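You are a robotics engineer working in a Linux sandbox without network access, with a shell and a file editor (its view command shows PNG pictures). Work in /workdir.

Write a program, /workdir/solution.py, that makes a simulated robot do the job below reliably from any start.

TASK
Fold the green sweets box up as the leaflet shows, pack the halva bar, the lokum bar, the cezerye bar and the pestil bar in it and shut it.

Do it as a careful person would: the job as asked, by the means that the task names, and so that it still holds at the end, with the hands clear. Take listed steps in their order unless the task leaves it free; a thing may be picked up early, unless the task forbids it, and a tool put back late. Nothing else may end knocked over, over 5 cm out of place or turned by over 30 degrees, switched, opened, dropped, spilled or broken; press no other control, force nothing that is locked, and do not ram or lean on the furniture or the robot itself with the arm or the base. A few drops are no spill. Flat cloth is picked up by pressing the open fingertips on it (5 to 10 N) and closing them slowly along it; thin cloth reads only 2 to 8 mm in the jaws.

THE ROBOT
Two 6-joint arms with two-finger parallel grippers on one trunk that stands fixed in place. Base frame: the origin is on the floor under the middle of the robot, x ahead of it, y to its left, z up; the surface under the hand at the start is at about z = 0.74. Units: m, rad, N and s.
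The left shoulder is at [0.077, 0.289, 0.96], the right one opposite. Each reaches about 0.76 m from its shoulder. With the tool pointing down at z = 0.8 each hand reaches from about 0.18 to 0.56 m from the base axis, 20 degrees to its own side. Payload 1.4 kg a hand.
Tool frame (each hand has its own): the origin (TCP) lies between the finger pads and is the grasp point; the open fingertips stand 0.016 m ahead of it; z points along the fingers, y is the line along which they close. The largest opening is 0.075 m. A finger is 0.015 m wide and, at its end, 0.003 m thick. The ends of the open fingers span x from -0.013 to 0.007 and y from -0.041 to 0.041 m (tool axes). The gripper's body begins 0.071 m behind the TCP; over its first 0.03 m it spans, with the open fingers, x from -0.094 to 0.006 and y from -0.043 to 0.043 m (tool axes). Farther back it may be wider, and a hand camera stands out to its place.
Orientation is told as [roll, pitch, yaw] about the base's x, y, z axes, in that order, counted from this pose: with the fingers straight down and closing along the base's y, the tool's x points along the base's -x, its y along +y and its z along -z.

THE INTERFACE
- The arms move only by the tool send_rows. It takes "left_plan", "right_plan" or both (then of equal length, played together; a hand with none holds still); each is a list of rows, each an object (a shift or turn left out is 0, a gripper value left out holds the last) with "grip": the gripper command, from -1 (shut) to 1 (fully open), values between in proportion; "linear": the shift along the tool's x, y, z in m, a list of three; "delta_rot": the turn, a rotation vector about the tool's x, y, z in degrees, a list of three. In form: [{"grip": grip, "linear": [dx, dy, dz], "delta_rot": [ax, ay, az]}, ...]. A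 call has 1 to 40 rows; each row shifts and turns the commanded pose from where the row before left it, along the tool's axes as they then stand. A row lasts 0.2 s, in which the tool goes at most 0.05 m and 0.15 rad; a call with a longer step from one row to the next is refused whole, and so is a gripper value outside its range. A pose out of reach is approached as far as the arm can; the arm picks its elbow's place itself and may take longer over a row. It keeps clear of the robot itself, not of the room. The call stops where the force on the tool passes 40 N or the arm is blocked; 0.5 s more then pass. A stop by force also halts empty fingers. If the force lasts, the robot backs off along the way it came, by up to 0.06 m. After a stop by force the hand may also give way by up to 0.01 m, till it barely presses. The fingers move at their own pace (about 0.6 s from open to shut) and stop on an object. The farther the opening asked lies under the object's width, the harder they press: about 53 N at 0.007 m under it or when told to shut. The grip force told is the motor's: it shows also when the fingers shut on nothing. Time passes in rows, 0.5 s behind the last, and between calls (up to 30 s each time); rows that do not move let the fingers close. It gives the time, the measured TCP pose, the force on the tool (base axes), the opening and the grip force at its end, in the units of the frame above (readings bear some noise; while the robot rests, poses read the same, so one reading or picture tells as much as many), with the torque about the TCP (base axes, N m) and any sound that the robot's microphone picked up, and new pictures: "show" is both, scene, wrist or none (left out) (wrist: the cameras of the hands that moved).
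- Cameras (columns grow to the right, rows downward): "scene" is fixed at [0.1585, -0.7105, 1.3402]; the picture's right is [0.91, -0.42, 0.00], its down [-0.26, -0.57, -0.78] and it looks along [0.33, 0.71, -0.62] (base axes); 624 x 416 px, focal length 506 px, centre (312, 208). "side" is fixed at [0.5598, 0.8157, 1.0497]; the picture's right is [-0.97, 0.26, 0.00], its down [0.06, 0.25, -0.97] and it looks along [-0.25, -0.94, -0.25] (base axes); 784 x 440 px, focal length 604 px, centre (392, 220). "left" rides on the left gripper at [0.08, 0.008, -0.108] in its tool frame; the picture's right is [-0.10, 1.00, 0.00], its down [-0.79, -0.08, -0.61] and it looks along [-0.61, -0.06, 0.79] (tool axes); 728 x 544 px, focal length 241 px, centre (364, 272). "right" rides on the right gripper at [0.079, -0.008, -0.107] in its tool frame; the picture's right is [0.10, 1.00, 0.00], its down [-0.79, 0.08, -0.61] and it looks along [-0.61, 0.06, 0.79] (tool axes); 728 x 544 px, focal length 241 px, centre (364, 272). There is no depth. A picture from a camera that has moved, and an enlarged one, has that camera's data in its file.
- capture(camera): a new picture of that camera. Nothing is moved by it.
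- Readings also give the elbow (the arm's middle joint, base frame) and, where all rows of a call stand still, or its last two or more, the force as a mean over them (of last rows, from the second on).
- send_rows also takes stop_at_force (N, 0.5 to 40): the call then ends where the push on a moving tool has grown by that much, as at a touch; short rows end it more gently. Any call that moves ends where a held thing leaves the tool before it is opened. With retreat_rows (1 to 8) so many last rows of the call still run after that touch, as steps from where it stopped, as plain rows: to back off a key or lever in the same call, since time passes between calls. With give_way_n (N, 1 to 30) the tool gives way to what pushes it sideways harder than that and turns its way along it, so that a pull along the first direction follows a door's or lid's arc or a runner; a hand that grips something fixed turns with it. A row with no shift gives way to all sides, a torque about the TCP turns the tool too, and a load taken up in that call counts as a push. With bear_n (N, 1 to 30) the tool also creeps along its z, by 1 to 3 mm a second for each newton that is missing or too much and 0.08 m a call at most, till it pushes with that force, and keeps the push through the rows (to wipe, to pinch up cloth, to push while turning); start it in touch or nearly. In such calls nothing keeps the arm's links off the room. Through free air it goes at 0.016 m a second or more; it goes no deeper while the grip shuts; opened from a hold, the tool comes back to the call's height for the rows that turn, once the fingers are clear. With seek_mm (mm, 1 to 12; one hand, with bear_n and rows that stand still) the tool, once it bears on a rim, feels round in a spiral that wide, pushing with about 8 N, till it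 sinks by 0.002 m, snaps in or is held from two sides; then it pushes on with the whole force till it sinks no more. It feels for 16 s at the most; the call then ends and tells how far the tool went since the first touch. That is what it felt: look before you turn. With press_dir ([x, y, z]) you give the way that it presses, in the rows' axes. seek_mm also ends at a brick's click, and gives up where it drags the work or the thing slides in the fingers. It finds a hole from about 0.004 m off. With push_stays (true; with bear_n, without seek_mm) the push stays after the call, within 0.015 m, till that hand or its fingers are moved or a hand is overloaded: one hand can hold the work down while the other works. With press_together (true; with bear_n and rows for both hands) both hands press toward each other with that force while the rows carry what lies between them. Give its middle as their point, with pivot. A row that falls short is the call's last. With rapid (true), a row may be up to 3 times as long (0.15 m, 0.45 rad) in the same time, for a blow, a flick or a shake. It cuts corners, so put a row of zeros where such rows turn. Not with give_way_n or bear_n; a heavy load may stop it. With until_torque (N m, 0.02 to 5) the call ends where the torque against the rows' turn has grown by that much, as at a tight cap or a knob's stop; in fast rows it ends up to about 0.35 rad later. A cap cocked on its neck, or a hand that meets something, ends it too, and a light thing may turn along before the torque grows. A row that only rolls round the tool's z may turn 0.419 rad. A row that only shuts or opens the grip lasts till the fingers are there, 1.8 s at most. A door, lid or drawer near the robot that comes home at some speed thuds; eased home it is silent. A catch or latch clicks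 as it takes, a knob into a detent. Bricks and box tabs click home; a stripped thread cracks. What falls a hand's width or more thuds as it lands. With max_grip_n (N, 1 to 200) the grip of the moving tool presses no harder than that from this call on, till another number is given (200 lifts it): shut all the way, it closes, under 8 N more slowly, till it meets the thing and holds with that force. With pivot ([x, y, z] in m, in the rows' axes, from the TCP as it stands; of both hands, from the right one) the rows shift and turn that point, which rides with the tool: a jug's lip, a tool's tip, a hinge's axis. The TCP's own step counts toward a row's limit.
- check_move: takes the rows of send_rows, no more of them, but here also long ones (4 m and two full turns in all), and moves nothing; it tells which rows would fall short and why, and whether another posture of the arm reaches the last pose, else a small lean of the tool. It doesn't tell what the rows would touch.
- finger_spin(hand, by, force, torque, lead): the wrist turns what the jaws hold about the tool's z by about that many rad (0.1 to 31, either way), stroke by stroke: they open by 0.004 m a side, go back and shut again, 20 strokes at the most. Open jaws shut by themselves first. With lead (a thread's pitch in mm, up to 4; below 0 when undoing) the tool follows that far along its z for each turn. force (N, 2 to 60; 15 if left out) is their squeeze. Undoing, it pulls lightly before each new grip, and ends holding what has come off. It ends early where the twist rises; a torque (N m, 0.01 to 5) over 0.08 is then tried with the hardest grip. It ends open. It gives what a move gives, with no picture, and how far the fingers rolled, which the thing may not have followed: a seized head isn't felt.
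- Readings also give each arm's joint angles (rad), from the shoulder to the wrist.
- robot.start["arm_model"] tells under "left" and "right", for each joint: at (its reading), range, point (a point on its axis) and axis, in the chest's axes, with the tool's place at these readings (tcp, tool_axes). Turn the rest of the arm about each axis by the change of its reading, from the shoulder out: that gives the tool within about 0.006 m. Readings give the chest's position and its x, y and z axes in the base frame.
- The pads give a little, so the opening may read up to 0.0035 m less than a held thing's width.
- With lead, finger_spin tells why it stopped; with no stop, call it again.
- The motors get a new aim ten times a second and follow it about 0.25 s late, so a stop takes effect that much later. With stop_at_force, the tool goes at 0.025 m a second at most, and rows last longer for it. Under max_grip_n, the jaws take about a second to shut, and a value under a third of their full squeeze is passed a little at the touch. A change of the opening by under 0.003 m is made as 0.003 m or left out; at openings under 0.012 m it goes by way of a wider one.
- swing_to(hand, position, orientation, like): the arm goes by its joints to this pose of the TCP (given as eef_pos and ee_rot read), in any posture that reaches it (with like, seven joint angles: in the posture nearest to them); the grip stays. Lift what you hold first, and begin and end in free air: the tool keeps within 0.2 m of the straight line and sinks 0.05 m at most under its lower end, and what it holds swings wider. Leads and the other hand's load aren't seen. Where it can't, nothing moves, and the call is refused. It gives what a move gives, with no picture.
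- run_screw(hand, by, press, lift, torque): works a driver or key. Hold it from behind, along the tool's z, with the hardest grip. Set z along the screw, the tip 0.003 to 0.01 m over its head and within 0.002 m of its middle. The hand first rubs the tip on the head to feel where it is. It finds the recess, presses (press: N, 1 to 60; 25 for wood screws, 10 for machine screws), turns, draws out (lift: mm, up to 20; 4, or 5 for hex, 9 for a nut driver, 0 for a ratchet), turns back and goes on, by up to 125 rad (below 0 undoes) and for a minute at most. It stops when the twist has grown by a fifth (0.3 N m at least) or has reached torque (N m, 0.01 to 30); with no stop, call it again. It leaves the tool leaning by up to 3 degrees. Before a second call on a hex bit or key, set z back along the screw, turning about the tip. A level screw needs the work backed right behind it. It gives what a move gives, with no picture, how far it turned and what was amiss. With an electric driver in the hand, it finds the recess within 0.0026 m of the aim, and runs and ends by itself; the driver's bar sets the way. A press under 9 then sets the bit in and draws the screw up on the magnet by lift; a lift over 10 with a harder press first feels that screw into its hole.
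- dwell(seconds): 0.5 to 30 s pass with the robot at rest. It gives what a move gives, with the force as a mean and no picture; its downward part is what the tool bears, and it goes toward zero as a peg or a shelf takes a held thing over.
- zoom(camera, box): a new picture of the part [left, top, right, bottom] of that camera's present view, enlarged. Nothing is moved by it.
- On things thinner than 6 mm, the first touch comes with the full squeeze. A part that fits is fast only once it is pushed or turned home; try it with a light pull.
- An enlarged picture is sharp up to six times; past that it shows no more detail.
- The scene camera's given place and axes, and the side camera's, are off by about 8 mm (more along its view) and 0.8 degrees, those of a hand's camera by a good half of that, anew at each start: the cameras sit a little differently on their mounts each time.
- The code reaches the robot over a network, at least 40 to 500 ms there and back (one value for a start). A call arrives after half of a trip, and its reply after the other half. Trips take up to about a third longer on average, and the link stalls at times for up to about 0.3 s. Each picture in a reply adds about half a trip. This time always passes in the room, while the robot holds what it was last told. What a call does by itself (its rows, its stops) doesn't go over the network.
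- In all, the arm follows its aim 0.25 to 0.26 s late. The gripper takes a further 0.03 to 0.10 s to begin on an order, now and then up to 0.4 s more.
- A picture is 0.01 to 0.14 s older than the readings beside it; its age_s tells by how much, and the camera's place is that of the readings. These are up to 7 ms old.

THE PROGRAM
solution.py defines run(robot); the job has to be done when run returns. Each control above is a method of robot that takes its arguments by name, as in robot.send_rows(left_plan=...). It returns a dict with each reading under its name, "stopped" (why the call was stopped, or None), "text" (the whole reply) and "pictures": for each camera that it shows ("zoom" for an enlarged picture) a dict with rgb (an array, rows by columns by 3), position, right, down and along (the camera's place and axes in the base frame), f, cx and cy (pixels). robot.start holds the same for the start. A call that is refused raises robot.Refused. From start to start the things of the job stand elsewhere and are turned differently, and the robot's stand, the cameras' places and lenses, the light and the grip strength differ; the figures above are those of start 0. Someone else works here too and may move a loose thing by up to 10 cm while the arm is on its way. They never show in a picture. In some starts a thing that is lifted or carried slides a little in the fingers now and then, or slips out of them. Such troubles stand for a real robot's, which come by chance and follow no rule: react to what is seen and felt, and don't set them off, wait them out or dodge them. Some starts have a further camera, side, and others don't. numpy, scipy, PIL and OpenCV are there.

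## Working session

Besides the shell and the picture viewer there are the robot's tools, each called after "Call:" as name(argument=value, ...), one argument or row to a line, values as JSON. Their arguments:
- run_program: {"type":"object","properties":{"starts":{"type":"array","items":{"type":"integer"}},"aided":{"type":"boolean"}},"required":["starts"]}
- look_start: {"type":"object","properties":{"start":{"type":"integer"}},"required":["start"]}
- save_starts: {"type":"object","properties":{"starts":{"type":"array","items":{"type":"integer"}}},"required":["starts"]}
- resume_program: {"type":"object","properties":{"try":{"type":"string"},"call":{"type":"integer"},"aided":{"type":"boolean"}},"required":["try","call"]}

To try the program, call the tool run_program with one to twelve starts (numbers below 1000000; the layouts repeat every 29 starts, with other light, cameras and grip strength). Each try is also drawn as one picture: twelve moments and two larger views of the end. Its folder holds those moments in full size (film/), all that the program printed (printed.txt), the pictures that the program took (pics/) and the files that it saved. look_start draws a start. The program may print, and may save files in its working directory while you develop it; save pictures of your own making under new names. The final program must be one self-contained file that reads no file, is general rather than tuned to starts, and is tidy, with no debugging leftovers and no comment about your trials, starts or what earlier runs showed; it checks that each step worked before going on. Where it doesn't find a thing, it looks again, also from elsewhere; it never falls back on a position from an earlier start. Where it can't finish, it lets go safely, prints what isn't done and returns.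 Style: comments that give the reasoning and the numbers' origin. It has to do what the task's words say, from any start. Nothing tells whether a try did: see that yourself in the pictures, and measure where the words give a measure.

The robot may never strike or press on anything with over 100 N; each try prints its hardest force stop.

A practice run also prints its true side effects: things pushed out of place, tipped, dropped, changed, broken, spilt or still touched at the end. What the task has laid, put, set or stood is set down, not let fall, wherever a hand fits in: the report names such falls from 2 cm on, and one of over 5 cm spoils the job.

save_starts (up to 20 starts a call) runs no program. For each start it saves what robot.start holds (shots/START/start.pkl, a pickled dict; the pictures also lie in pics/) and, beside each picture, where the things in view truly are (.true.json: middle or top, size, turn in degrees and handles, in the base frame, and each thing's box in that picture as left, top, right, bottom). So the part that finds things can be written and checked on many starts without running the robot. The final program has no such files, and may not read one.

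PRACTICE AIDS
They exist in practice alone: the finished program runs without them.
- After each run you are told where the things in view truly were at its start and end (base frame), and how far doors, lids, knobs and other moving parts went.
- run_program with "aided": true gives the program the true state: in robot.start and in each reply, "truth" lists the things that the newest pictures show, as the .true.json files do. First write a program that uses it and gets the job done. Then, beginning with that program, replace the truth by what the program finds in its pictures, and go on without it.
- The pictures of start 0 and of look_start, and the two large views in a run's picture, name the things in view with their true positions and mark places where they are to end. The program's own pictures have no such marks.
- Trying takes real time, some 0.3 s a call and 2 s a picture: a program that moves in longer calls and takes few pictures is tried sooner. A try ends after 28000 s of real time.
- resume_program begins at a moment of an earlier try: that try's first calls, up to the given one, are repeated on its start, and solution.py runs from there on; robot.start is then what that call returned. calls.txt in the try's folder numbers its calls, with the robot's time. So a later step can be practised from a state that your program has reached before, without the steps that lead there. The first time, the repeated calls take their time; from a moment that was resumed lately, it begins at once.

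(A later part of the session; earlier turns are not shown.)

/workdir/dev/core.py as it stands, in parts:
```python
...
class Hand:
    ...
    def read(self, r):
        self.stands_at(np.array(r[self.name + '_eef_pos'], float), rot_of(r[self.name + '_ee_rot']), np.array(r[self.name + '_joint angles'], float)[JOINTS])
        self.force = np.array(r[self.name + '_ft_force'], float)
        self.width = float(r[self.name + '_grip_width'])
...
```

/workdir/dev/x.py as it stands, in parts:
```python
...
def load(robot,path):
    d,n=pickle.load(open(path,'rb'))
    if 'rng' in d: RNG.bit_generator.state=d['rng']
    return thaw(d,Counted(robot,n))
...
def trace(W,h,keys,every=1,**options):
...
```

```bash
cd /workdir; cat dev/off.py; cat dev/full.py dev/sab.py dev/mk.sh; ls runs | tail -5; ls runs/*108* | head -30; nproc
```

```text
import os,sys,pickle
os.makedirs('/tmp/off',exist_ok=True); _cwd=os.getcwd(); os.chdir('/tmp/off')
exec(''.join(open('/workdir/dev/'+f).read() for f in('base.py','model.py','kin.py','core.py','plan.py','eye.py','see.py','fold.py','job.py','dbg.py','x.py')))
os.chdir(_cwd)
class Fake:
    def __init__(s,n): s.start=pickle.load(open(f'/workdir/shots/{n}/start.pkl','rb'))
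def why(W,h,s,touching=(),mate=None):
    """binding constraints for one key"""
    hand=W.hands[h]; out={}
    depth=np.r_[TIP[2]-hand_balls(s.opening)[:,2],[1]*(3+ARM_BALLS)]; margin=np.clip(0.003+0.1*depth,0,0.012)
    for told in (0,1):
        p,R=hand.told(s.p[None],s.R[None],s.push[None]) if told else (s.p[None],s.R[None])
        q,room,j=hand.chain.ik(p,R); out['room%d'%told]=float(((room+0.02)/0.05 if told else (room-0.03)/0.2)[0]),int(np.argmin(np.minimum(q-hand.chain.lo,hand.chain.hi-q)))
        c,r=arm_balls(p,R,j,s.opening)
        g=np.where(depth>0.02+told,c[...,2]-r-TABLE-CARD,1)[0]/margin; out['table%d'%told]=g.min(),g.argmin()
        for name,b in (TRUNK if told else {**TRUNK,**W.things,**panel_blocks(s.box or W.box)}).items():
            counts=depth>0.045 if name in touching else depth<1 if name==h else True
            g=np.where(counts,block_gap(c,r,b)-(0.003 if told else -0.004*(name in TRUNK)),1)[0]/margin; out[name+str(told)]=g.min(),g.argmin()
    return ' '.join(f'{k}:{v[0]:.2f}#{v[1]}' for k,v in sorted(out.items(),key=lambda kv:kv[1][0])[:2])
def diag(W,st,n=3):
    keys=st.keys(W.box,np.arange(len(st.cost)))
    for h in HANDS:
        sc=np.array([ease(W,h,s.p,s.R,s.opening,s.box,NOBODY,st.touching,-9,s.push) for s in keys[::2]+keys[-1:]])
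        for i in np.argsort(st.cost-sc.min(0))[:n]:
            j=sc[:,i].argmin(); s=(st.steps(W.box,i)[::2]+st.steps(W.box,i)[-1:])[j]
            print(h,i,round(sc[j,i],2),'cost',round(st.cost[i],2),'key',2*j,'z',s.R[:,2].round(2),'x',s.R[:,0].round(2),why(W,h,s,st.touching))

import json,glob
def shot_truth(n): return sum([json.load(open(f))['things'] for f in glob.glob(f'/workdir/shots/{n}/pics/000_*.true.json')],[])

def offline(W,verbose=True):
    """perfect tracking, no pictures; reports how near the commanded poses come"""
    g=globals(); W.stat=dict(calls=0,rows=0,looks=0,arm=9,trunk=9)
    def play(commands,opening=None,rest=2,**options):
        n=0
        for h,w in (opening or {}).items(): W.hands[h].opening=W.hands[h].width=np.atleast_1d(w)[-1]
        for h in opening or {}:
            if options.get('max_grip_n')==16 and W.hands[h].width==0: W.hands[h].width=0.06
        for h,c in commands.items():
            H=W.hands[h]; n=max(n,len(H.rows(c))); H.q=H.aim.copy()
            P,Q=H.chain.fk(np.array(c)); a,r=arm_balls(P,Q,H.chain.ik(P,Q)[2],H.opening); m=shape_of(W,other(h))
            gap=ball_gap(a,r,m[1],m[2]); tr=min(block_gap(a,r,b).min() for k,b in TRUNK.items() if k!=h)
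            if hasattr(W,'out') and (gap.min()<0.002 or tr<0.0): W.out.append(f'NEAR({h[0]},{mm(gap.min(),0)},{mm(tr,0)})')
            if verbose and (gap.min()<0.006 or tr<0.002): print('   NEAR',h,'row',gap.argmin(),'of',len(gap),mm(gap.min()),'trunk',mm(tr))
            W.stat['arm']=min(W.stat['arm'],gap.min()); W.stat['trunk']=min(W.stat['trunk'],tr)
        W.stat['calls']+=1; W.stat['rows']+=n+rest
        W.last={h+'_grip_force':0 for h in HANDS}; W.last['t']=0
        return True
    W.play=play; W.true=None
    def look(W,cams,*a,**k): W.stat['looks']+=len(cams)
    g['look']=look; g['truth_now']=g['save']=lambda *a,**k:None; g['note']=print if verbose else lambda *a:None
    Hand.learn=lambda s,b:None
    return W
MOST_TRIES=7
def run2(robot):
    W=World(Counted(robot))
    try:
        survey(W); work(W); note('DONE')
    except Trouble as e: note('GIVE UP',e)
    clear_hands(W); save(W,'end'); peek(W); print(dict(W.tries))
MOST_TRIES=6; LIMIT[0]=5700
_tuck,_put=tuck,put_stroke
SAB={}
def tuck(W,h,lid,flap):
    if SAB.pop('flap',0):
        note('SABOTAGE flap'); move(W,other(h),[flap[0].off(-0.03*W.box.R[:,1])])
        return drive(W,h,[lid[t] for t in sorted(lid)[1:]],7)
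    return _tuck(W,h,lid,flap)
_pack=pack
def pack(W,name):
    global put_stroke
    if name=='lokum' and W.tries[name]==1:
        note('SABOTAGE bar'); put_stroke=lambda box,spot,turn=0.0:_put(box,(spot[0],-10,11) if spot[1]==ROW else spot,turn)
    try: _pack(W,name)
    finally: put_stroke=_put
def true_bars(W):
    T={t['name']:t for c in W.cameras for t in W.robot.capture(camera=c).get('truth',[])}
    if 'green sweets box' in T:
        B=true_box(list(T.values())); note('  TRUE BARS',{n[:6]:np.round(B.local(t['centre'])).tolist() for n,t in T.items() if n.endswith('bar') and 'centre' in t})
_nudge=nudge
def nudge(W,name):
    true_bars(W); _nudge(W,name); true_bars(W)
def run2(robot):
    W=World(Counted(robot)); SAB['flap']=int(robot.start['left_eef_pos'][0]*1e4+0.5)%4>0
    try:
        survey(W); work(W); note('DONE')
    except Trouble as e: note('GIVE UP',e)
    clear_hands(W); save(W,'end'); peek(W); print(dict(W.tries))
#!/bin/bash
cd /workdir; cat dev/base.py dev/model.py dev/kin.py dev/core.py dev/plan.py dev/eye.py dev/see.py dev/fold.py dev/job.py dev/dbg.py dev/x.py "$@" > /workdir/solution.py
108_start1017
108_start1018
108_start1020
108_start1022
108_start1024
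runs/101_start108:
calls.txt
film.png
log.txt
look_0011.pkl
look_0014.pkl
look_0026.pkl
look_0032.pkl
look_0043.pkl
look_0052.pkl
look_0055.pkl
look_0094.pkl
look_0099.pkl
look_0123.pkl
look_0131.pkl
look_0148.pkl
look_0155.pkl
look_0164.pkl
look_0171.pkl
look_0174.pkl
look_0213.pkl
look_0222.pkl
look_0225.pkl
look_0247.pkl
look_0255.pkl
look_0261.pkl
look_0301.pkl
look_0309.pkl
look_0312.pkl
look_0349.pkl
2
```

```bash
cd /workdir; sed -n 228,251p dev/job.py; cat dev/dbg.py dev/x.py
```

```text
    """Take a bar to a free place in the box, or to a place on the table from which that is easier."""
    if name not in W.things:
        seek(W, name)
    if name in W.packed:
        return
    limit, opening = picks(W, name, W.things[name])
    puts = {x: put_stroke(W.box, (x, ROW, 11)) for x in free_places(W)}
    # Far places are filled first, while there is still a choice.
    x = max(puts, key=lambda x: min(rated(W, puts[x], limit)[0], 0.6) + W.box.at(x, 0)[0])
    put = puts[x]
    worth, h, i, _ = choose(W, put)
    if worth < 0.25:
        better, first = halfway(W, name, limit, put)
        if better > worth + 0.15:
            x, put, (worth, h, i) = None, first, rated(W, first, limit)
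    if h is None:
        make_room(W, name)
        raise Trouble(f'the {name} bar is out of reach')
    note('PACK', name, x, h, BAR_SIDE[i], BAR_ASKEW[i], BAR_TILT[i], opening)
    let_go(W, other(h))
    park(W, other(h), sweep(W, h, put.steps(W.box, i)))
    carry(W, h, i, name, opening, put)
    check_bar(W, name, W.hands[h].tip(), x)

import time, pickle
Rot=Rotation
TRUE={'front wall':'front','wall top':'top','inner wall':'inner','back wall':'back','lid':'lid','lid flap':'flap','left side':'side-','right side':'side+','left front ear':'fear-','right front ear':'fear+','left back ear':'bear-','right back ear':'bear+','left lid wing':'wing-','right lid wing':'wing+'}
def true_box(truth,prev=None):
    T={t['name']:t for t in truth}
    b=T['green sweets box']; ang=dict(prev.ang) if prev else {}
    for n,t in T.items():
        if n[17:] in TRUE: ang[TRUE[n[17:]]]=t['now']
    B=Box([*b['centre'][:2],0.7415],Rz(b['yaw']),ang); B.tilt=b.get('tilt'); B.z=b['centre'][2]
    B.known=[TRUE[n[17:]] for n in T if n[17:] in TRUE]
    return B
def draw(box,view,name=None,extra=None,up=1):
    im=cv2.resize(view.rgb[:,:,::-1].copy(),None,fx=up,fy=up,interpolation=cv2.INTER_CUBIC)
    e=visible_edges(view,box.frames())
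    off,w=find_edges(view,e,0.002)
    for uv,ww,o,sc in zip(e['uv'],w,off,e['scale']):
        cv2.circle(im,tuple(np.round(((uv+0.5)*up-0.5)*16).astype(int).tolist()),16,(0,255,255) if ww>0 and abs(o)<max(1,0.001*sc) else (0,0,255),-1,cv2.LINE_AA,4)
    for P in (extra if extra is not None else []):
        uv=view.project(P)[0]; cv2.circle(im,tuple(np.round(((uv+0.5)*up-0.5)*16).astype(int).tolist()),32,(255,0,255),-1,cv2.LINE_AA,4)
    if name: cv2.imwrite(name,im)
    return im
def loadpic(f):
    import json
    p=json.load(open(f[:-4]+'.json')); p['rgb']=cv2.imread(f)[:,:,::-1].copy(); return p
LOG=open('log.txt','w')
def note(*a):
    print(*a,file=LOG,flush=True)
def mm(v,k=1): return np.round(np.asarray(v)*1000,k).tolist()
np.set_printoptions(suppress=True,linewidth=200)
class Counted:
    """dev: counts calls, keeps the truth of the last pictures"""
    def __init__(s,r,n=0): s.r,s.n,s.start,s.Refused,s.replies=r,n,r.start,r.Refused,[]
    def __getattr__(s,k):
        def f(**kw):
            s.n+=1; r=getattr(s.r,k)(**kw)
            s.latest=r
            if k=='capture': s.replies=s.replies[-5:]+[(s.n,kw['camera'],r)]
            return r
        return f
def freeze(W):
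    d={k:v for k,v in W.__dict__.items() if k not in('robot','hands','fixed','box','last','play')}; d['rng']=RNG.bit_generator.state
    d['box']=(W.box.pos,W.box.R,W.box.ang); d['fixed']={c:(v.pos,v.R,v.f,v.c,v.size) for c,v in W.fixed.items()}
    d['hands']={h:{**H.__dict__,'chain':H.chain.__dict__} for h,H in W.hands.items()}
    return copy.deepcopy(d)
def thaw(d,robot=None):
    d=copy.deepcopy(d)
    def mk(cls,dd):
        o=cls.__new__(cls); o.__dict__.update(dd); return o
    W=mk(World,d); W.robot=robot; W.last=getattr(robot,'start',None); W.box=Box(*d['box'])
    W.fixed={c:mk(View,dict(pos=v[0],R=v[1],f=v[2],c=v[3],size=v[4],_feat=None)) for c,v in d['fixed'].items()}
    W.hands={h:mk(Hand,{'extra':np.zeros(3),**H,'chain':mk(Chain,H['chain'])}) for h,H in d['hands'].items()}
    W.cameras=[*HANDS,*W.fixed]; W.__dict__.update({**dict(gains=dict.fromkeys(('left','right','scene','side'),np.float32(1)),free=set(),clicks=0,packed={},tries=Counter(),tried=[],slipped=False),**W.__dict__})
    return W
def save(W,tag):
    pickle.dump((freeze(W),W.robot.n),open(f'state_{W.robot.n:04d}.pkl','wb')); note('STEP',tag,'call',W.robot.n,'t',round(W.last['t']),'real',round(time.time()-T0),'cpu',round(time.process_time()))
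T0=time.time()
def begun(W,name):
    if W.robot: save(W,f'{name} #{W.tries[name]}')
    if W.robot and time.time()-T0>LIMIT[0]: raise Trouble('real time')
LIMIT=[4800]
def peek(W):
    if not W.robot: return
    T=known_truth([W.robot.capture(camera=c) for c in W.fixed])
    if T is not None: note('  PEEK',W.robot.n,' '.join(f'{k} {T.ang[k]:.0f}' for k in HINGES if k in T.known and k[1:4]!='ear'),T.tilt)
TR=open('trace.pkl','wb')
_took=World.took
def took(W,r):
    _took(W,r); T=known_truth([r])
    pickle.dump(dict(n=W.robot.n,t=r['t'],box=(W.box.pos,W.box.R),true=None if T is None else (T.pos,T.R,{k:T.ang[k] for k in T.known},T.tilt),
        hands={h:dict(pose=H.true(),aim=H.true(H.aim),push=H.push,width=H.width,force=H.force,grip=r[h+'_grip_force']) for h,H in W.hands.items()}),TR); TR.flush()
    return r
World.took=took
def load(robot,path):
    d,n=pickle.load(open(path,'rb'))
    if 'rng' in d: RNG.bit_generator.state=d['rng']
    return thaw(d,Counted(robot,n))
def known_truth(replies):
    T=None; kn=set()
    for r in replies:
        if 'truth' in r:
            try: T=true_box(r['truth'],T); kn|=set(T.known)
            except KeyError: pass
    if T is not None: T.known=kn
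    return T
_look=look
def look(W,cameras,tries=({},)):
    pickle.dump((freeze(W),list(cameras),list(tries)),open(f'look_{W.robot.n+1:04d}.pkl','wb'))
    return _look(W,cameras,tries)
def looked(W,views,best):
    rs=W.robot.replies[-len(views):]; T=known_truth([r[2] for r in rs]); b=W.box
    head='look',rs[0][0],''.join(v.camera[0] for v in views),f'{best.good.sum()}/{best.seen.sum()}'
    if T is None: note(*head,mm(b.pos,0),round(b.yaw),' '.join(f'{k} {v:.0f}' for k,v in b.ang.items() if abs(v)>1.5 and len(views)>1))
    else:
        note(*head,'off',mm(b.pos-T.pos,0),round((b.yaw-T.yaw+180)%360-180),' '.join(f'{k} {b.ang[k]:.0f}/{T.ang[k]:.0f}' for k in HINGES if k in T.known and abs(b.ang[k]-T.ang[k])>3))
        pickle.dump((T.pos,T.R,{k:T.ang[k] for k in T.known}),open(f'true_{rs[0][0]:04d}.pkl','wb'))
NS=[0]; TRACE=[0]; BRIEF=[0]
def trace(W,h,keys,every=1,**options):
    H=W.hands[h]
    for n in range(0,len(keys),every):
        ok=_move(W,h,keys[n:n+every],**options); G=W.last[h+'_grip_force']
        r=W.robot.zoom(camera=h,box=[164,120,564,420]); cv2.imwrite(f's_{NS[0]:03d}.png',r['pictures']['zoom']['rgb'][:,:,::-1]); NS[0]+=1
        T=known_truth([r]); p,R=H.true(); pa,Ra=H.true(H.aim)
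        tips=[np.round(W.box.local(p+R@(TIP+[0,s*H.width/2,0])),1).tolist() for s in(-1,1)]
        if NS[0]%TRACE[0]==0: note(' s',NS[0]-1,h[0],*np.round(tips).tolist()[:1+(H.width>0.002)],f'w{H.width*1000:.0f}','lag',np.round((pa+Ra@TIP-p-R@TIP)@W.box.R*1000).tolist(),'P',np.round(H.push[:3]@W.box.R).tolist(),
             '' if T is None else ' '.join(f'{k} {T.ang[k]:.0f}' for k in HINGES if k in T.known and abs(T.ang[k]-W.box.ang[k])>2)+f' {mm((T.pos-W.box.pos)[:2]@W.box.R[:2,:2],0)} {T.tilt}')
        if not ok and not W.slipped: break
    return ok
_move=move
def move(W,h,keys,**options):
    return trace(W,h,keys,**options) if TRACE[0] else _move(W,h,keys,**options)
def run(robot):
    try: run2(robot)
    except Exception:
        import traceback; note(''.join(l for l in traceback.format_exc().splitlines(True) if '^^' not in l)[-700:])
```

```bash
cd /workdir; ls runs/108_start1008 | tr '\n' ' ' | cut -c1-2500; echo; ls runs/108_start1008/pics | tail -8; grep -n "def " dev/fold.py
```

```text
calls.txt film film.png log.txt look_0011.pkl look_0014.pkl look_0022.pkl look_0030.pkl look_0033.pkl look_0070.pkl look_0079.pkl look_0087.pkl look_0093.pkl look_0113.pkl look_0120.pkl look_0123.pkl look_0160.pkl look_0169.pkl look_0172.pkl look_0207.pkl look_0215.pkl look_0218.pkl look_0254.pkl look_0262.pkl look_0265.pkl look_0306.pkl look_0311.pkl look_0349.pkl look_0358.pkl look_0369.pkl look_0374.pkl look_0385.pkl look_0391.pkl look_0400.pkl look_0407.pkl look_0410.pkl look_0442.pkl look_0451.pkl look_0454.pkl look_0501.pkl look_0509.pkl look_0518.pkl look_0526.pkl look_0529.pkl look_0560.pkl look_0569.pkl look_0579.pkl look_0586.pkl look_0589.pkl look_0627.pkl look_0636.pkl look_0639.pkl look_0666.pkl look_0674.pkl look_0688.pkl look_0694.pkl look_0703.pkl look_0711.pkl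 look_0714.pkl look_0752.pkl look_0764.pkl look_0783.pkl look_0794.pkl look_0814.pkl look_0825.pkl look_0836.pkl look_0839.pkl look_0847.pkl look_0860.pkl look_0868.pkl look_0900.pkl look_0916.pkl look_0939.pkl look_0955.pkl look_0980.pkl look_0992.pkl look_1001.pkl look_1004.pkl look_1027.pkl look_1036.pkl look_1039.pkl look_1079.pkl look_1088.pkl look_1123.pkl look_1129.pkl look_1144.pkl look_1151.pkl look_1154.pkl look_1188.pkl look_1193.pkl look_1216.pkl look_1240.pkl look_1254.pkl look_1260.pkl look_1263.pkl look_1279.pkl look_1310.pkl look_1332.pkl look_1340.pkl look_1346.pkl look_1363.pkl pics printed.txt solution.py state_0012.pkl state_0025.pkl state_0073.pkl state_0090.pkl state_0163.pkl state_0210.pkl state_0257.pkl state_0309.pkl state_0352.pkl state_0372.pkl state_0388.pkl state_0403.pkl state_0445.pkl state_0504.pkl state_0521.pkl state_0563.pkl state_0582.pkl state_0630.pkl state_0669.pkl state_0706.pkl state_0755.pkl state_0767.pkl state_0797.pkl state_0828.pkl state_0854.pkl state_0875.pkl state_0919.pkl state_0958.pkl state_0995.pkl state_1030.pkl state_1082.pkl state_1126.pkl state_1191.pkl state_1257.pkl state_1343.pkl state_1368.pkl trace.pkl true_0005.pkl true_0011.pkl true_0014.pkl true_0022.pkl true_0030.pkl true_0033.pkl true_0070.pkl true_0079.pkl true_0087.pkl true_0093.pkl true_0113.pkl true_0120.pkl true_0123.pkl true_0160.pkl true_0169.pkl true_0172.pkl true_0207.pkl true_0215.pkl true_0218.pkl true_0254.pkl true_0262.pkl true_0265.pkl true_0306.pkl true_0311.pkl true_0349.pkl true_0358.pkl true_0369.pkl true_0374.pkl true_0385.pkl true_0391.pkl true_0400.pkl true_0407.pkl true_0410.pkl true_0442.pkl true_0451.pkl true_0454.pkl true_0501.pkl true_0509.pkl

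963_side.json
963_side.png
967_right.json
967_right.png
983_right.json
983_right.png
999_left.json
999_left.png
3:def _finger_edges():
12:def within(name, uv):
18:def normal(box, name, face=-1):
21:def way_off(box, name, face=-1):
27:def touch(box, name, spot, R, opening, face=-1, finger=None):
51:def lever(name, uv):
58:def keeps(peak):
61:def turns(angles, axis):
65:def joined(parts):
71:    def __init__(self, box, keys, cost, touching):
89:    def rate(self, W, h, box, quick=False, most=60, mate=NOBODY):
113:    def axes(self, box):
116:    def steps(self, box, i):
118:    def parts(self, box, i):
121:def sweep(W, h, steps):
125:def press_poses(W, h, places, states, mate, force):
146:def look_again(W, h):
156:def press(W, h, pose):
165:def pair(W, stroke, box, spots):
185:def shifted(box, d):
189:def tall(bar):
193:def slide_path(W, d):
210:def handles(box):
215:def drag_stroke(box, path):
219:    def keys(box, k):
220:        def key(d, press, ahead=np.zeros(3)):
228:def slide_stroke(box, path, only=None):
236:    def keys(box, k):
237:        def key(d, lift, opening):
245:def better_place(W, stroke, spots, now):
247:    def effort(d):
275:def slide(W, d):
281:def choose(W, stroke, spots=(), may_slide=True):
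296:def get_ready(W, stroke, spots=(), may_slide=True):
327:def push_stroke(box, name, spots, there, back, carry=0.0, crush=0.0, face=-1, touching=(), count=2500):
336:    def keys(box, k):
355:        def off(key):
366:def jaw_axes(out, tilt, side, flip):
370:def jaw_tip(out, side, flip, which, opening):
375:def scoop_stroke(box, shares, name, edges, out, rise, press=27.0, span=0.066):
379:    def keys(box, k):
381:        def tip(which, w):
383:        def key(a, inner, outer, opening=None):
403:def roll_stroke(box, reach=26):
412:    def state(over):
417:    def keys(box, k):
418:        def push(angles):
439:        def astride(w, z, tilt=0, lean=0.0, force=0 * UP, at=TIP, grip=None):
446:        def heel(w, z, force, grip=None):
469:def lid_state(total):
474:def lift_stroke(box, rise=90):
478:    def keys(box, k):
479:        def key(a, opening, lift=0.0, out=0.0):
491:def rebend_stroke(box):
495:    def keys(box, k):
496:        def key(angles, opening, out=0.0):
505:def seat_stroke(box):
509:    def keys(box, k):
517:def lid_over(box, total):
525:def tuck_stroke(box, bent=118):
529:    def keys(box, k):
530:        def key(total, flap):
551:def bar_key(middle, R, k, lift, opening, box, ask=None):
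555:def pick_stroke(box, name, bar, opening):
557:    def keys(box, k):
558:        def key(lift, opening, ask=None):
563:def nudge_stroke(box, x, start, end):
566:    def keys(box, k):
568:        def key(y, press, pull=0):
574:def put_stroke(box, spot, turn=0.0):
576:    def keys(box, k):
577:        def key(lift, opening, ask=None):
```

```bash
cd /workdir; sed -n 465,580p dev/fold.py; grep -n "STEP" runs/108_start1008/log.txt | tail -14; cat dev/tr2.py
```

```text
                'rise': [heel(18, 11, 2)] + [heel(w, z, 0) for z, w in ((11, 20), (13, 45), (22, 70), (45, 70))],
                'leave': [astride(70, 85, 0, 0.5).off(-0.02 * box.R[:, 1])]}
    return Stroke(box, keys, 0.003 * np.abs(lean - 10) + 0.002 * np.abs(far - 53) + 0.004 * np.abs(most - 30), ROLL + ('fear+', 'fear-'))

def lid_state(total):
    """How a bend spreads over the creases of the back wall and the lid: the back wall goes first."""
    lid = max(0.2 * total, total - 90)
    return {'back': total - lid, 'lid': lid}

def lift_stroke(box, rise=90):
    """The jaws pinch a wing lightly, so that it can turn between them, and take the lid over far enough to stay upright."""
    s, y, side, flip, follow = grid((1, -1), (200, 180), np.arange(-40, 41, 10), (90, -90), (0.45, 0.6, 0.75))
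    upright = box.with_({'wing+': 90, 'wing-': 90})
    def keys(box, k):
        def key(a, opening, lift=0.0, out=0.0):
            b = Box(box.pos, box.R, {**upright.ang, **lid_state(a)})
            R = box.R @ turns(follow[k] * a, 0) @ jaw_axes(0, 0, side[k], flip[k])
            spots = np.array([b.at(n * 112, m, -out, 'wing' + '-+'[int(n > 0)]) for n, m in zip(s[k], y[k])])
            return Key(spots - lift * R[..., 2] - R @ TIP, R, max(opening, 0.004), b, ask=opening)
        rest = keeps(lid_state(rise)['back']) + keeps(lid_state(rise)['lid']) + 4
        return ([key(0, 0.046, 0.045, 8), key(0, 0.046, 0, 8)] + [key(0, 0, 0, out) for out in (8, 4, 0, 0, 0)]
                + [key(a, 0) for a in (*np.linspace(0, rise, 14)[1:], *np.linspace(rise, rest, 6)[1:])]
                + [key(rest, 0.046, 0, 8)] * 2 + [key(rest, 0.046, 0.04, 8)])
    return Stroke(box, keys, 0.002 * np.abs(side) + 0.3 * (0.75 - follow), ('wing+', 'wing-'))

LID_CREASES = ('back', 'lid', 'flap')
def rebend_stroke(box):
    """The jaws pinch the flap of the raised lid and take that back nearly flat without turning, which bends the flap anew."""
    x, side, flip = grid((0, 30, -30, 55, -55), np.arange(-60, 61, 10), (90, -90))
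    start, bent, over, rest = [box.ang[n] for n in LID_CREASES], (3, 4, 135), (52, 16, 74), (26, 11, 74)
    def keys(box, k):
        def key(angles, opening, out=0.0):
            # The hand leans by 52 degrees at most; the lid gives way to that as the jaws shut.
            b, R = box.with_(dict(zip(LID_CREASES, angles))), box.R @ Rx(min(sum(angles) - 90, 52)) @ jaw_axes(90, 0, side[k], flip[k])
            spots = np.array([b.at(n, 249 + out, 0, 'flap') for n in x[k]])
            return Key(spots - R @ TIP, R, max(opening, 0.004), b, ask=opening)
        held = [start] * 5 + [a for ends in ((start, bent, 16), (bent, over, 10), (over, rest, 5)) for a in np.linspace(*ends)]
        return [key(start, 0.046, 45), key(start, 0.046)] + [key(a, 0) for a in held] + [key(rest, 0.04)] * 2 + [key(rest, 0.04, 50)]
    return Stroke(box, keys, 0.002 * np.abs(side) + 0.001 * np.abs(x), ('flap', 'lid'))

def seat_stroke(box):
    """The end of the shut fingers, set level across the double wall, presses its top down."""
    x, side, across, yaw = grid((-60, -40, -20, 0, 20, 40, 60), np.arange(-40, 41, 10), (-8, 0, 8, 16), (-30, -15, 0, 15, 30, 150, 165, 180, 195, 210))
    R_all = turns(-across, 0) @ turns(side, 1) @ jaw_axes(90, 0, 0 * side, yaw)
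    def keys(box, k):
        R = box.R @ R_all[k]
        key = Key(np.array([box.at(n, -61.5, 47.5) for n in x[k]]) - apply(R, lowest_corner(R) * [0, 1, 1]), R, 0.0, box)
        return [key.off(0.03 * UP), key.off(0.007 * UP)] + [key.plus(-f * UP) for f in (0.5, 1.5, 3, 5, 9, 14, 20, 26, 29, 12, 2)] + [key.off(0.006 * UP), key.off(0.03 * UP)]
    # What counts is how level the fingertip's end lies across the wall; its inner corner may be a little lower.
    slope = np.degrees(np.arctan(R_all[:, 2, 0] / R_all[:, 1, 0]))
    return Stroke(box, keys, 0.003 * np.abs(side) + 0.001 * np.abs(x) + 0.02 * np.abs(slope + 3) + 0.3 * np.abs(np.sin(np.radians(yaw))), ROLL)

def lid_over(box, total):
    """The back wall's and the lid's creases when the lid is pushed over: the wall goes on until it meets the ears."""
    lid = max(box.ang['lid'], total - 90.5)
    return {'back': total - lid, 'lid': lid}

# The flap's tip passes the front wall's top when the lid is 163 degrees over, and clears it if it is bent by 98 degrees or more.
# The back wall gives way and the box may slide, so the finger goes 9 mm farther. At 167 it has to leave.
TUCKING = (155, 155, 155, 155, 159, 162, 165, 167)
def tuck_stroke(box, bent=118):
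    """Shut fingertips push the flap in until it is `bent` that far, and keep it so while the lid comes down."""
    x, lean, toward, spin = grid((0, 30, -30), (36, 44, 52), np.arange(-130, -49, 20), np.arange(0, 360, 15))
    R_all, loose = leaning(lean, toward, spin), min(box.ang['flap'], bent)
    def keys(box, k):
        def key(total, flap):
            R, b = box.R @ R_all[k], box.with_({'back': 90.5, 'lid': total - 90.5, 'flap': flap})
            p, uv = np.zeros((len(k), 3)), np.zeros((len(k), 2))
            for n in np.unique(x[k]):
                p[x[k] == n], uv[x[k] == n] = touch(b, 'flap', (n, 260), R[x[k] == n], 0.0)
            # The crease takes about 0.06 N there for each degree.
            out = Key(p, R, 0.0, b, [(-0.06 * (flap - loose + 6) * normal(b, 'flap'), TIP)])
            out.cost = 30 * np.maximum(0.019 - lever('flap', uv), 0)
            return out
        on = [key(*state) for state in zip(TUCKING[:1] + TUCKING, np.minimum(np.linspace(loose, 2 * bent - loose, 9), bent))]
        away = normal(on[0].box, 'flap')
        return ([on[0].off(d * away) for d in (0.025, 0.005)] + on[1:]
                + [on[-1].off(z * UP - y * box.R[:, 1]) for y, z in ((0.008, 0.004), (0.016, 0.008), (0.03, 0.014), (0.06, 0.035))])
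    return Stroke(box, keys, 0.002 * np.abs(toward + 90) + 0.002 * np.abs(x) + 0.004 * np.abs(lean - 45), ('flap', 'lid'))

GRASP = np.array([0.0, 0.0, 0.010])     # the tool point that is put 4 mm over a bar's middle
# The hand leans along the bar, and takes it at or beside its middle. For a far bar the jaws may also come askew
# or tilted: they set it straight as they shut.
BAR_SIDE, BAR_FLIP, BAR_END, BAR_ALONG, BAR_ASKEW, BAR_TILT = grid(np.arange(-48, 49, 8), (90, -90), (90, -90), (0, 0.014, -0.014), (0, 18, -18, 35, -35), (0, 14, -14))
BAR_COST = 0.002 * np.abs(BAR_SIDE) + 5 * np.abs(BAR_ALONG) + 0.016 * np.abs(BAR_ASKEW) + 0.035 * np.abs(BAR_TILT)
BAR_AXES = jaw_axes(90, 0, BAR_SIDE, BAR_FLIP)
def bar_key(middle, R, k, lift, opening, box, ask=None):
    middle, R = middle + R[..., 0] * BAR_ALONG[k, None], R @ BAR_AXES[k]
    return Key(middle + (0.004 + lift) * UP - R @ GRASP, R, opening, box, ask=ask)

def pick_stroke(box, name, bar, opening):
    """Take a bar off the table across its width."""
    def keys(box, k):
        def key(lift, opening, ask=None):
            return bar_key(bar[0], bar[1] @ turns(BAR_ASKEW[k], 2) @ turns(BAR_TILT[k], 0), k, lift, opening, box, ask)
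        return [key(z, opening) for z in (0.06, 0.025, 0)] + [key(z, 2 * BAR[1], 0.0) for z in (0, 0.02, 0.04)]
    return Stroke(box, keys, BAR_COST + 2 * (opening < 0.05) * (BAR_ASKEW != 0), (name,))

def nudge_stroke(box, x, start, end):
    """The shut fingertips press on a packed bar with 4 N and drag it along the box's y, which takes half of that."""
    lean, toward, spin = grid((5, 20, 35), np.arange(0, 360, 30), np.arange(0, 360, 24))
    def keys(box, k):
        R = box.R @ leaning(lean[k], toward[k], spin[k])
        def key(y, press, pull=0):
            return Key(box.at(x, y, 20.5) - apply(R, lowest_corner(R)), R, 0.0, box, [(pull * box.R[:, 1] - press * UP, TIP)])
        on = [key(start, f) for f in (0.5, 1.5, 3, 4)] + [key(y, 4, 2) for y in (*np.linspace(start, end, 5), end)] + [key(end, 1)]
        return [on[0].off(z * UP) for z in (0.045, 0.005)] + on + [on[-1].off(z * UP) for z in (0.006, 0.06)]
    return Stroke(box, keys, 0.003 * lean, ())

def put_stroke(box, spot, turn=0.0):
    """Set a bar down with its middle at `spot` (mm, the box's axes), along the box's y or turned from that."""
    def keys(box, k):
        def key(lift, opening, ask=None):
            return bar_key(box.at(*spot), box.R @ turns(BAR_END[k] + turn, 2), k, lift, opening, box, ask)
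        return [key(z, 2 * BAR[1], 0.0) for z in (0.07, 0.05, 0.024, 0.004, 0)] + [key(z, 0.039) for z in (0, 0.022, 0.07)]
    return Stroke(box, keys, BAR_COST, ('side+', 'side-'))
165:STEP lokum #1 call 797 t 1192 real 1544 cpu 138
177:STEP lokum back #1 call 828 t 1250 real 1605 cpu 146
188:STEP lokum back #2 call 854 t 1281 real 1645 cpu 150
197:STEP cezerye #1 call 875 t 1303 real 1682 cpu 154
211:STEP cezerye #2 call 919 t 1377 real 1766 cpu 165
223:STEP pestil #1 call 958 t 1439 real 1834 cpu 173
234:STEP lift #1 call 995 t 1493 real 1891 cpu 177
243:STEP raise #1 call 1030 t 1549 real 1981 cpu 181
251:STEP flap again #1 call 1082 t 1636 real 2113 cpu 188
261:STEP raise #2 call 1126 t 1703 real 2216 cpu 195
275:STEP shut #1 call 1191 t 1807 real 2374 cpu 215
298:STEP shut #2 call 1257 t 1895 real 2527 cpu 233
333:STEP press #1 call 1343 t 2002 real 2689 cpu 253
346:STEP end call 1368 t 2052 real 2744 cpu 262
import sys,pickle,numpy as np
# tr2.py dir first last hand creases : both fingertips
d,a,b,h,names=sys.argv[1:6]; f=open(f'/workdir/runs/{d}/trace.pkl','rb'); R=[]
while True:
    try: R.append(pickle.load(f))
    except EOFError: break
R=[r for r in R if int(a)<=r['n']<=int(b)]; h={'l':'left','r':'right'}[h]; TIP=np.array([0,0,0.016])
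def s(v): return ','.join(str(int(round(x))) for x in v)
for i,r in enumerate(R):
    H=r['hands'][h]; p,Q=H['pose']; pa,Qa=H['aim']; bp,bR=r['box']; T=r['true']
    print(r['n'],*[s((p+Q@(TIP+[0,k*H['width']/2,0])-bp)@bR*1000) for k in(-1,1)],'lag',s((pa+Qa@TIP-p-Q@TIP)@bR*1000),'P',s(H['push'][:3]@bR),f"w{H['width']*1000:.0f} g{H.get('grip',0):.0f}",
      ('| '+' '.join(f'{T[2][k]:.0f}' if k in T[2] else '?' for k in names.split(','))+' off '+s(((bp-T[0])@bR*1000)[:2])) if T else '', 'z '+s(Q[:,2]@bR*10) if i==len(R)-1 else '')
```

```bash
cd /workdir; cat > /tmp/tl.py <<'E'
import sys,pickle,numpy as np,re,glob
# per step after packing: range of box tilt and movement
for d in sorted(glob.glob(f'/workdir/runs/{sys.argv[1]}_start*')):
    f=open(d+'/trace.pkl','rb'); R=[]
    while True:
        try: R.append(pickle.load(f))
        except EOFError: break
    st=[(m[1],int(m[2])) for m in re.finditer(r'STEP (.*) call (\d+)',open(d+'/log.txt').read())]
    k=[i for i,s in enumerate(st) if s[0]=='lift #1']
    if not k: continue
    out=[]
    for (n,a),(_,b) in zip(st[k[0]:],st[k[0]+1:]):
        T=[r['true'] for r in R if a<=r['n']<=b and r['true']]
        if not T: continue
        P=np.array([(t[0]-T[0][0])@T[0][1] for t in T])*1000
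        out.append(f"{n}: tilt {max(t[3] or 0 for t in T):.0f} y {P[:,1].min():.0f}..{P[:,1].max():.0f}")
    print(d[-4:],' | '.join(out))
E
python3 /tmp/tl.py 108; grep -n "TRUE BARS\|bar now\|laid" runs/108_start1008/log.txt runs/108_start1005/log.txt runs/108_start1014/log.txt| cut -c1-200
```

```text
1002 lift #1: tilt 6 y 0..12 | raise #1: tilt 0 y 0..0 | shut #1: tilt 0 y -2..1 | flap again #1: tilt 0 y -3..8 | raise #2: tilt 0 y -1..0 | shut #2: tilt 0 y 0..1 | shut #3: tilt 0 y 0..5 | shut #4: tilt 0 y 0..8 | press #1: tilt 0 y 0..0 | flap again #2: tilt 0 y 0..0 | shut #5: tilt 0 y 0..3 | press #2: tilt 0 y 0..0 | shut #6: tilt 0 y 0..0 | flap again #3: tilt 2 y -4..5 | raise #3: tilt 0 y 0..0
1005 lift #1: tilt 22 y 0..42 | lift #2: tilt 4 y -2..1 | raise #1: tilt 1 y 0..15 | shut #1: tilt 0 y -5..0 | shut #2: tilt 0 y 0..13 | flap again #1: tilt 0 y -2..3 | raise #2: tilt 1 y 0..0 | shut #3: tilt 0 y 0..7 | shut #4: tilt 0 y 0..2 | flap again #2: tilt 0 y -2..6 | raise #3: tilt 0 y 0..0 | raise #4: tilt 2 y -1..0 | shut #5: tilt 0 y 0..9 | shut #6: tilt 0 y 0..5 | press #1: tilt 0 y 0..0
1008 lift #1: tilt 6 y -26..1 | raise #1: tilt 19 y -18..0 | flap again #1: tilt 0 y -0..6 | raise #2: tilt 1 y -3..3 | shut #1: tilt 0 y -13..0 | shut #2: tilt 0 y 0..2 | press #1: tilt 0 y -0..0
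1011 lift #1: tilt 13 y -0..7 | raise #1: tilt 0 y 0..0 | shut #1: tilt 0 y -5..0 | shut #2: tilt 0 y 0..12
1014 lift #1: tilt 10 y -0..27 | raise #1: tilt 0 y -1..0 | shut #1: tilt 0 y 0..0 | flap again #1: tilt 0 y -1..3 | raise #2: tilt 16 y -4..0 | shut #2: tilt 0 y 0..4 | press #1: tilt 0 y 0..0 | press #2: tilt 0 y 0..0
1015 lift #1: tilt 5 y -1..67 | raise #1: tilt 0 y 0..0 | shut #1: tilt 0 y -2..0 | flap again #1: tilt 0 y -1..2 | raise #2: tilt 0 y 0..0 | shut #2: tilt 0 y 0..0
1016 lift #1: tilt 5 y 0..0 | raise #1: tilt 0 y 0..1 | shut #1: tilt 0 y -3..0 | flap again #1: tilt 0 y -2..0 | raise #2: tilt 0 y 0..1 | raise #3: tilt 0 y 0..1 | shut #2: tilt 0 y 0..3
1017 lift #1: tilt 16 y -3..0 | raise #1: tilt 3 y -52..0 | shut #1: tilt 0 y 0..40 | raise #2: tilt 0 y 0..0 | shut #2: tilt 0 y -2..0 | flap again #1: tilt 0 y 0..3 | raise #3: tilt 0 y 0..3 | shut #3: tilt 0 y 0..1
1018 lift #1: tilt 3 y -1..0 | raise #1: tilt 0 y 0..1 | shut #1: tilt 0 y -7..0 | flap again #1: tilt 0 y -4..7 | raise #2: tilt 0 y 0..0 | raise #3: tilt 0 y 0..1 | raise #4: tilt 0 y 0..1 | shut #2: tilt 0 y 0..5 | press #1: tilt 0 y 0..0
1020 lift #1: tilt 7 y 0..76 | raise #1: tilt 0 y 0..2 | shut #1: tilt 0 y 0..0 | flap again #1: tilt 0 y -1..0 | raise #2: tilt 0 y 0..3 | shut #2: tilt 0 y 0..4
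1022 lift #1: tilt 10 y 0..89 | raise #1: tilt 0 y 0..1 | shut #1: tilt 0 y -3..0 | shut #2: tilt 0 y 0..17 | flap again #1: tilt 0 y -1..8 | raise #2: tilt 0 y -0..0 | shut #3: tilt 0 y 0..3
1024 lift #1: tilt 8 y -2..0 | raise #1: tilt 0 y 0..0 | shut #1: tilt 0 y -2..0
runs/108_start1008/log.txt:150:  laid [[270.0, -21.0], [192.0, -55.0]]
runs/108_start1008/log.txt:164:  laid [[25.0, 51.0], [25.0, -34.0]]
runs/108_start1008/log.txt:176:  laid [[-56.0, 37.0], [-55.0, -48.0]]
runs/108_start1008/log.txt:178:  TRUE BARS {'halva ': [24.0, 5.0, 10.0], 'lokum ': [-56.0, -8.0, 10.0], 'cezery': [22.0, 308.0, 7.0], 'pestil': [-180.0, 291.0, 7.0]}
runs/108_start1008/log.txt:186:  laid [[-56.0, 35.0], [-56.0, -50.0]]
runs/108_start1008/log.txt:187:  TRUE BARS {'halva ': [24.0, 5.0, 11.0], 'lokum ': [-56.0, -8.0, 11.0], 'cezery': [22.0, 308.0, 7.0], 'pestil': [-180.0, 291.0, 7.0]}
runs/108_start1008/log.txt:189:  TRUE BARS {'halva ': [24.0, 5.0, 11.0], 'lokum ': [-56.0, -8.0, 11.0], 'cezery': [22.0, 308.0, 7.0], 'pestil': [-180.0, 291.0, 7.0]}
runs/108_start1008/log.txt:195:  laid [[-59.0, 46.0], [-60.0, -39.0]]
runs/108_start1008/log.txt:196:  TRUE BARS {'halva ': [24.0, 6.0, 11.0], 'lokum ': [-57.0, 4.0, 11.0], 'cezery': [22.0, 309.0, 7.0], 'pestil': [-181.0, 291.0, 7.0]}
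runs/108_start1008/log.txt:210:  laid [[-168.0, 136.0], [-226.0, 198.0]]
runs/108_start1008/log.txt:222:  laid [[-23.0, 39.0], [-23.0, -46.0]]
runs/108_start1008/log.txt:233:  laid [[60.0, 39.0], [60.0, -46.0]]
runs/108_start1008/log.txt:257:  bar now halva 24.74794590132826 8.00854514440104 [(array([ 17., -16.,   9.]), 0.5)]
runs/108_start1008/log.txt:258:  bar now lokum -59.40972145893254 3.069495308290506 [(array([-62., -23.,   9.]), 0.59)]
runs/108_start1008/log.txt:259:  bar now cezerye -23.14048685011582 -3.8733551489232383 [(array([-21.,   2.,   9.]), 0.62)]
runs/108_start1008/log.txt:260:  bar now pestil 59.63790624272123 -3.124722574895859 [(array([50., -9.,  9.]), 0.44)]
runs/108_start1005/log.txt:193:  laid [[19.0, 45.0], [18.0, -40.0]]
runs/108_start1005/log.txt:206:  laid [[-18.0, 30.0], [-20.0, -55.0]]
runs/108_start1005/log.txt:208:  TRUE BARS {'halva ': [23.0, 9.0, 10.0], 'lokum ': [-18.0, -8.0, 10.0], 'cezery': [114.0, -280.0, 7.0], 'pestil': [309.0, -221.0, 7.0]}
runs/108_start1005/log.txt:217:  laid [[-16.0, -32.0], [-16.0, 53.0]]
runs/108_start1005/log.txt:218:  TRUE BARS {'halva ': [23.0, 9.0, 10.0], 'lokum ': [-17.0, 9.0, 10.0], 'cezery': [114.0, -280.0, 7.0], 'pestil': [309.0, -221.0, 7.0]}
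runs/108_start1005/log.txt:230:  laid [[58.0, -31.0], [60.0, 54.0]]
runs/108_start1005/log.txt:243:  laid [[177.0, -242.0], [194.0, -158.0]]
runs/108_start1005/log.txt:256:  laid [[-61.0, -36.0], [-62.0, 49.0]]
runs/108_start1005/log.txt:344:  bar now halva 18.538152680336765 2.9175124934032723 [(array([ 21., -20.,   7.]), 0.48)]
runs/108_start1005/log.txt:345:  bar now lokum -15.564225705296915 10.200808604581606 [(array([-17., -16.,   7.]), 0.46)]
runs/108_start1005/log.txt:346:  bar now cezerye 59.05928266940376 11.866887793289115 [(array([51., -6.,  7.]), 0.61)]
runs/108_start1005/log.txt:347:  bar now pestil -61.70047640637647 6.2708327855876504 [(array([-68.,  -3.,   7.]), 0.44)]
runs/108_start1005/log.txt:415:  bar now halva 18.538152680336765 2.9175124934032723 [(array([ 29., -17.,   7.]), 0.48)]
runs/108_start1005/log.txt:416:  bar now lokum -15.564225705296915 10.200808604581606 [(array([-17., -16.,   7.]), 0.46)]
runs/108_start1005/log.txt:417:  bar now cezerye 59.05928266940376 11.866887793289115 [(array([51., -6.,  7.]), 0.59)]
runs/108_start1005/log.txt:418:  bar now pestil -61.70047640637647 6.2708327855876504 [(array([-68.,  -2.,   7.]), 0.45)]
runs/108_start1014/log.txt:247:  laid [[-16.0, 38.0], [-14.0, -47.0]]
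runs/108_start1014/log.txt:260:  laid [[20.0, -36.0], [17.0, 49.0]]
runs/108_start1014/log.txt:272:  laid [[62.0, 32.0], [60.0, -53.0]]
runs/108_start1014/log.txt:274:  TRUE BARS {'halva ': [-24.0, -0.0, 10.0], 'lokum ': [19.0, -14.0, 10.0], 'cezery': [63.0, 7.0, 10.0], 'pestil': [-181.0, 260.0, 7.0]}
runs/108_start1014/log.txt:282:  laid [[66.0, -22.0], [68.0, 63.0]]
runs/108_start1014/log.txt:283:  TRUE BARS {'halva ': [-24.0, -0.0, 10.0], 'lokum ': [19.0, -14.0, 10.0], 'cezery': [63.0, 19.0, 10.0], 'pestil': [-181.0, 260.0, 7.0]}
runs/108_start1014/log.txt:300:  laid [[-64.0, 43.0], [-60.0, -42.0]]
runs/108_start1014/log.txt:353:  bar now halva -15.023462809330631 -4.1153084855817745 [(array([-19.,   6.,   6.]), 0.49)]
runs/108_start1014/log.txt:354:  bar now lokum 18.101029424889845 6.578598645463462 [(array([ 26., -12.,   6.]), 0.41)]
runs/108_start1014/log.txt:355:  bar now cezerye 67.01025985678578 20.377739870507206 [(array([ 70., -35.,   6.]), 0.42)]
runs/108_start1014/log.txt:356:  bar now pestil -61.95970135046301 0.7702240578996538 [(array([-65.,  -1.,   6.]), 0.47)]
```

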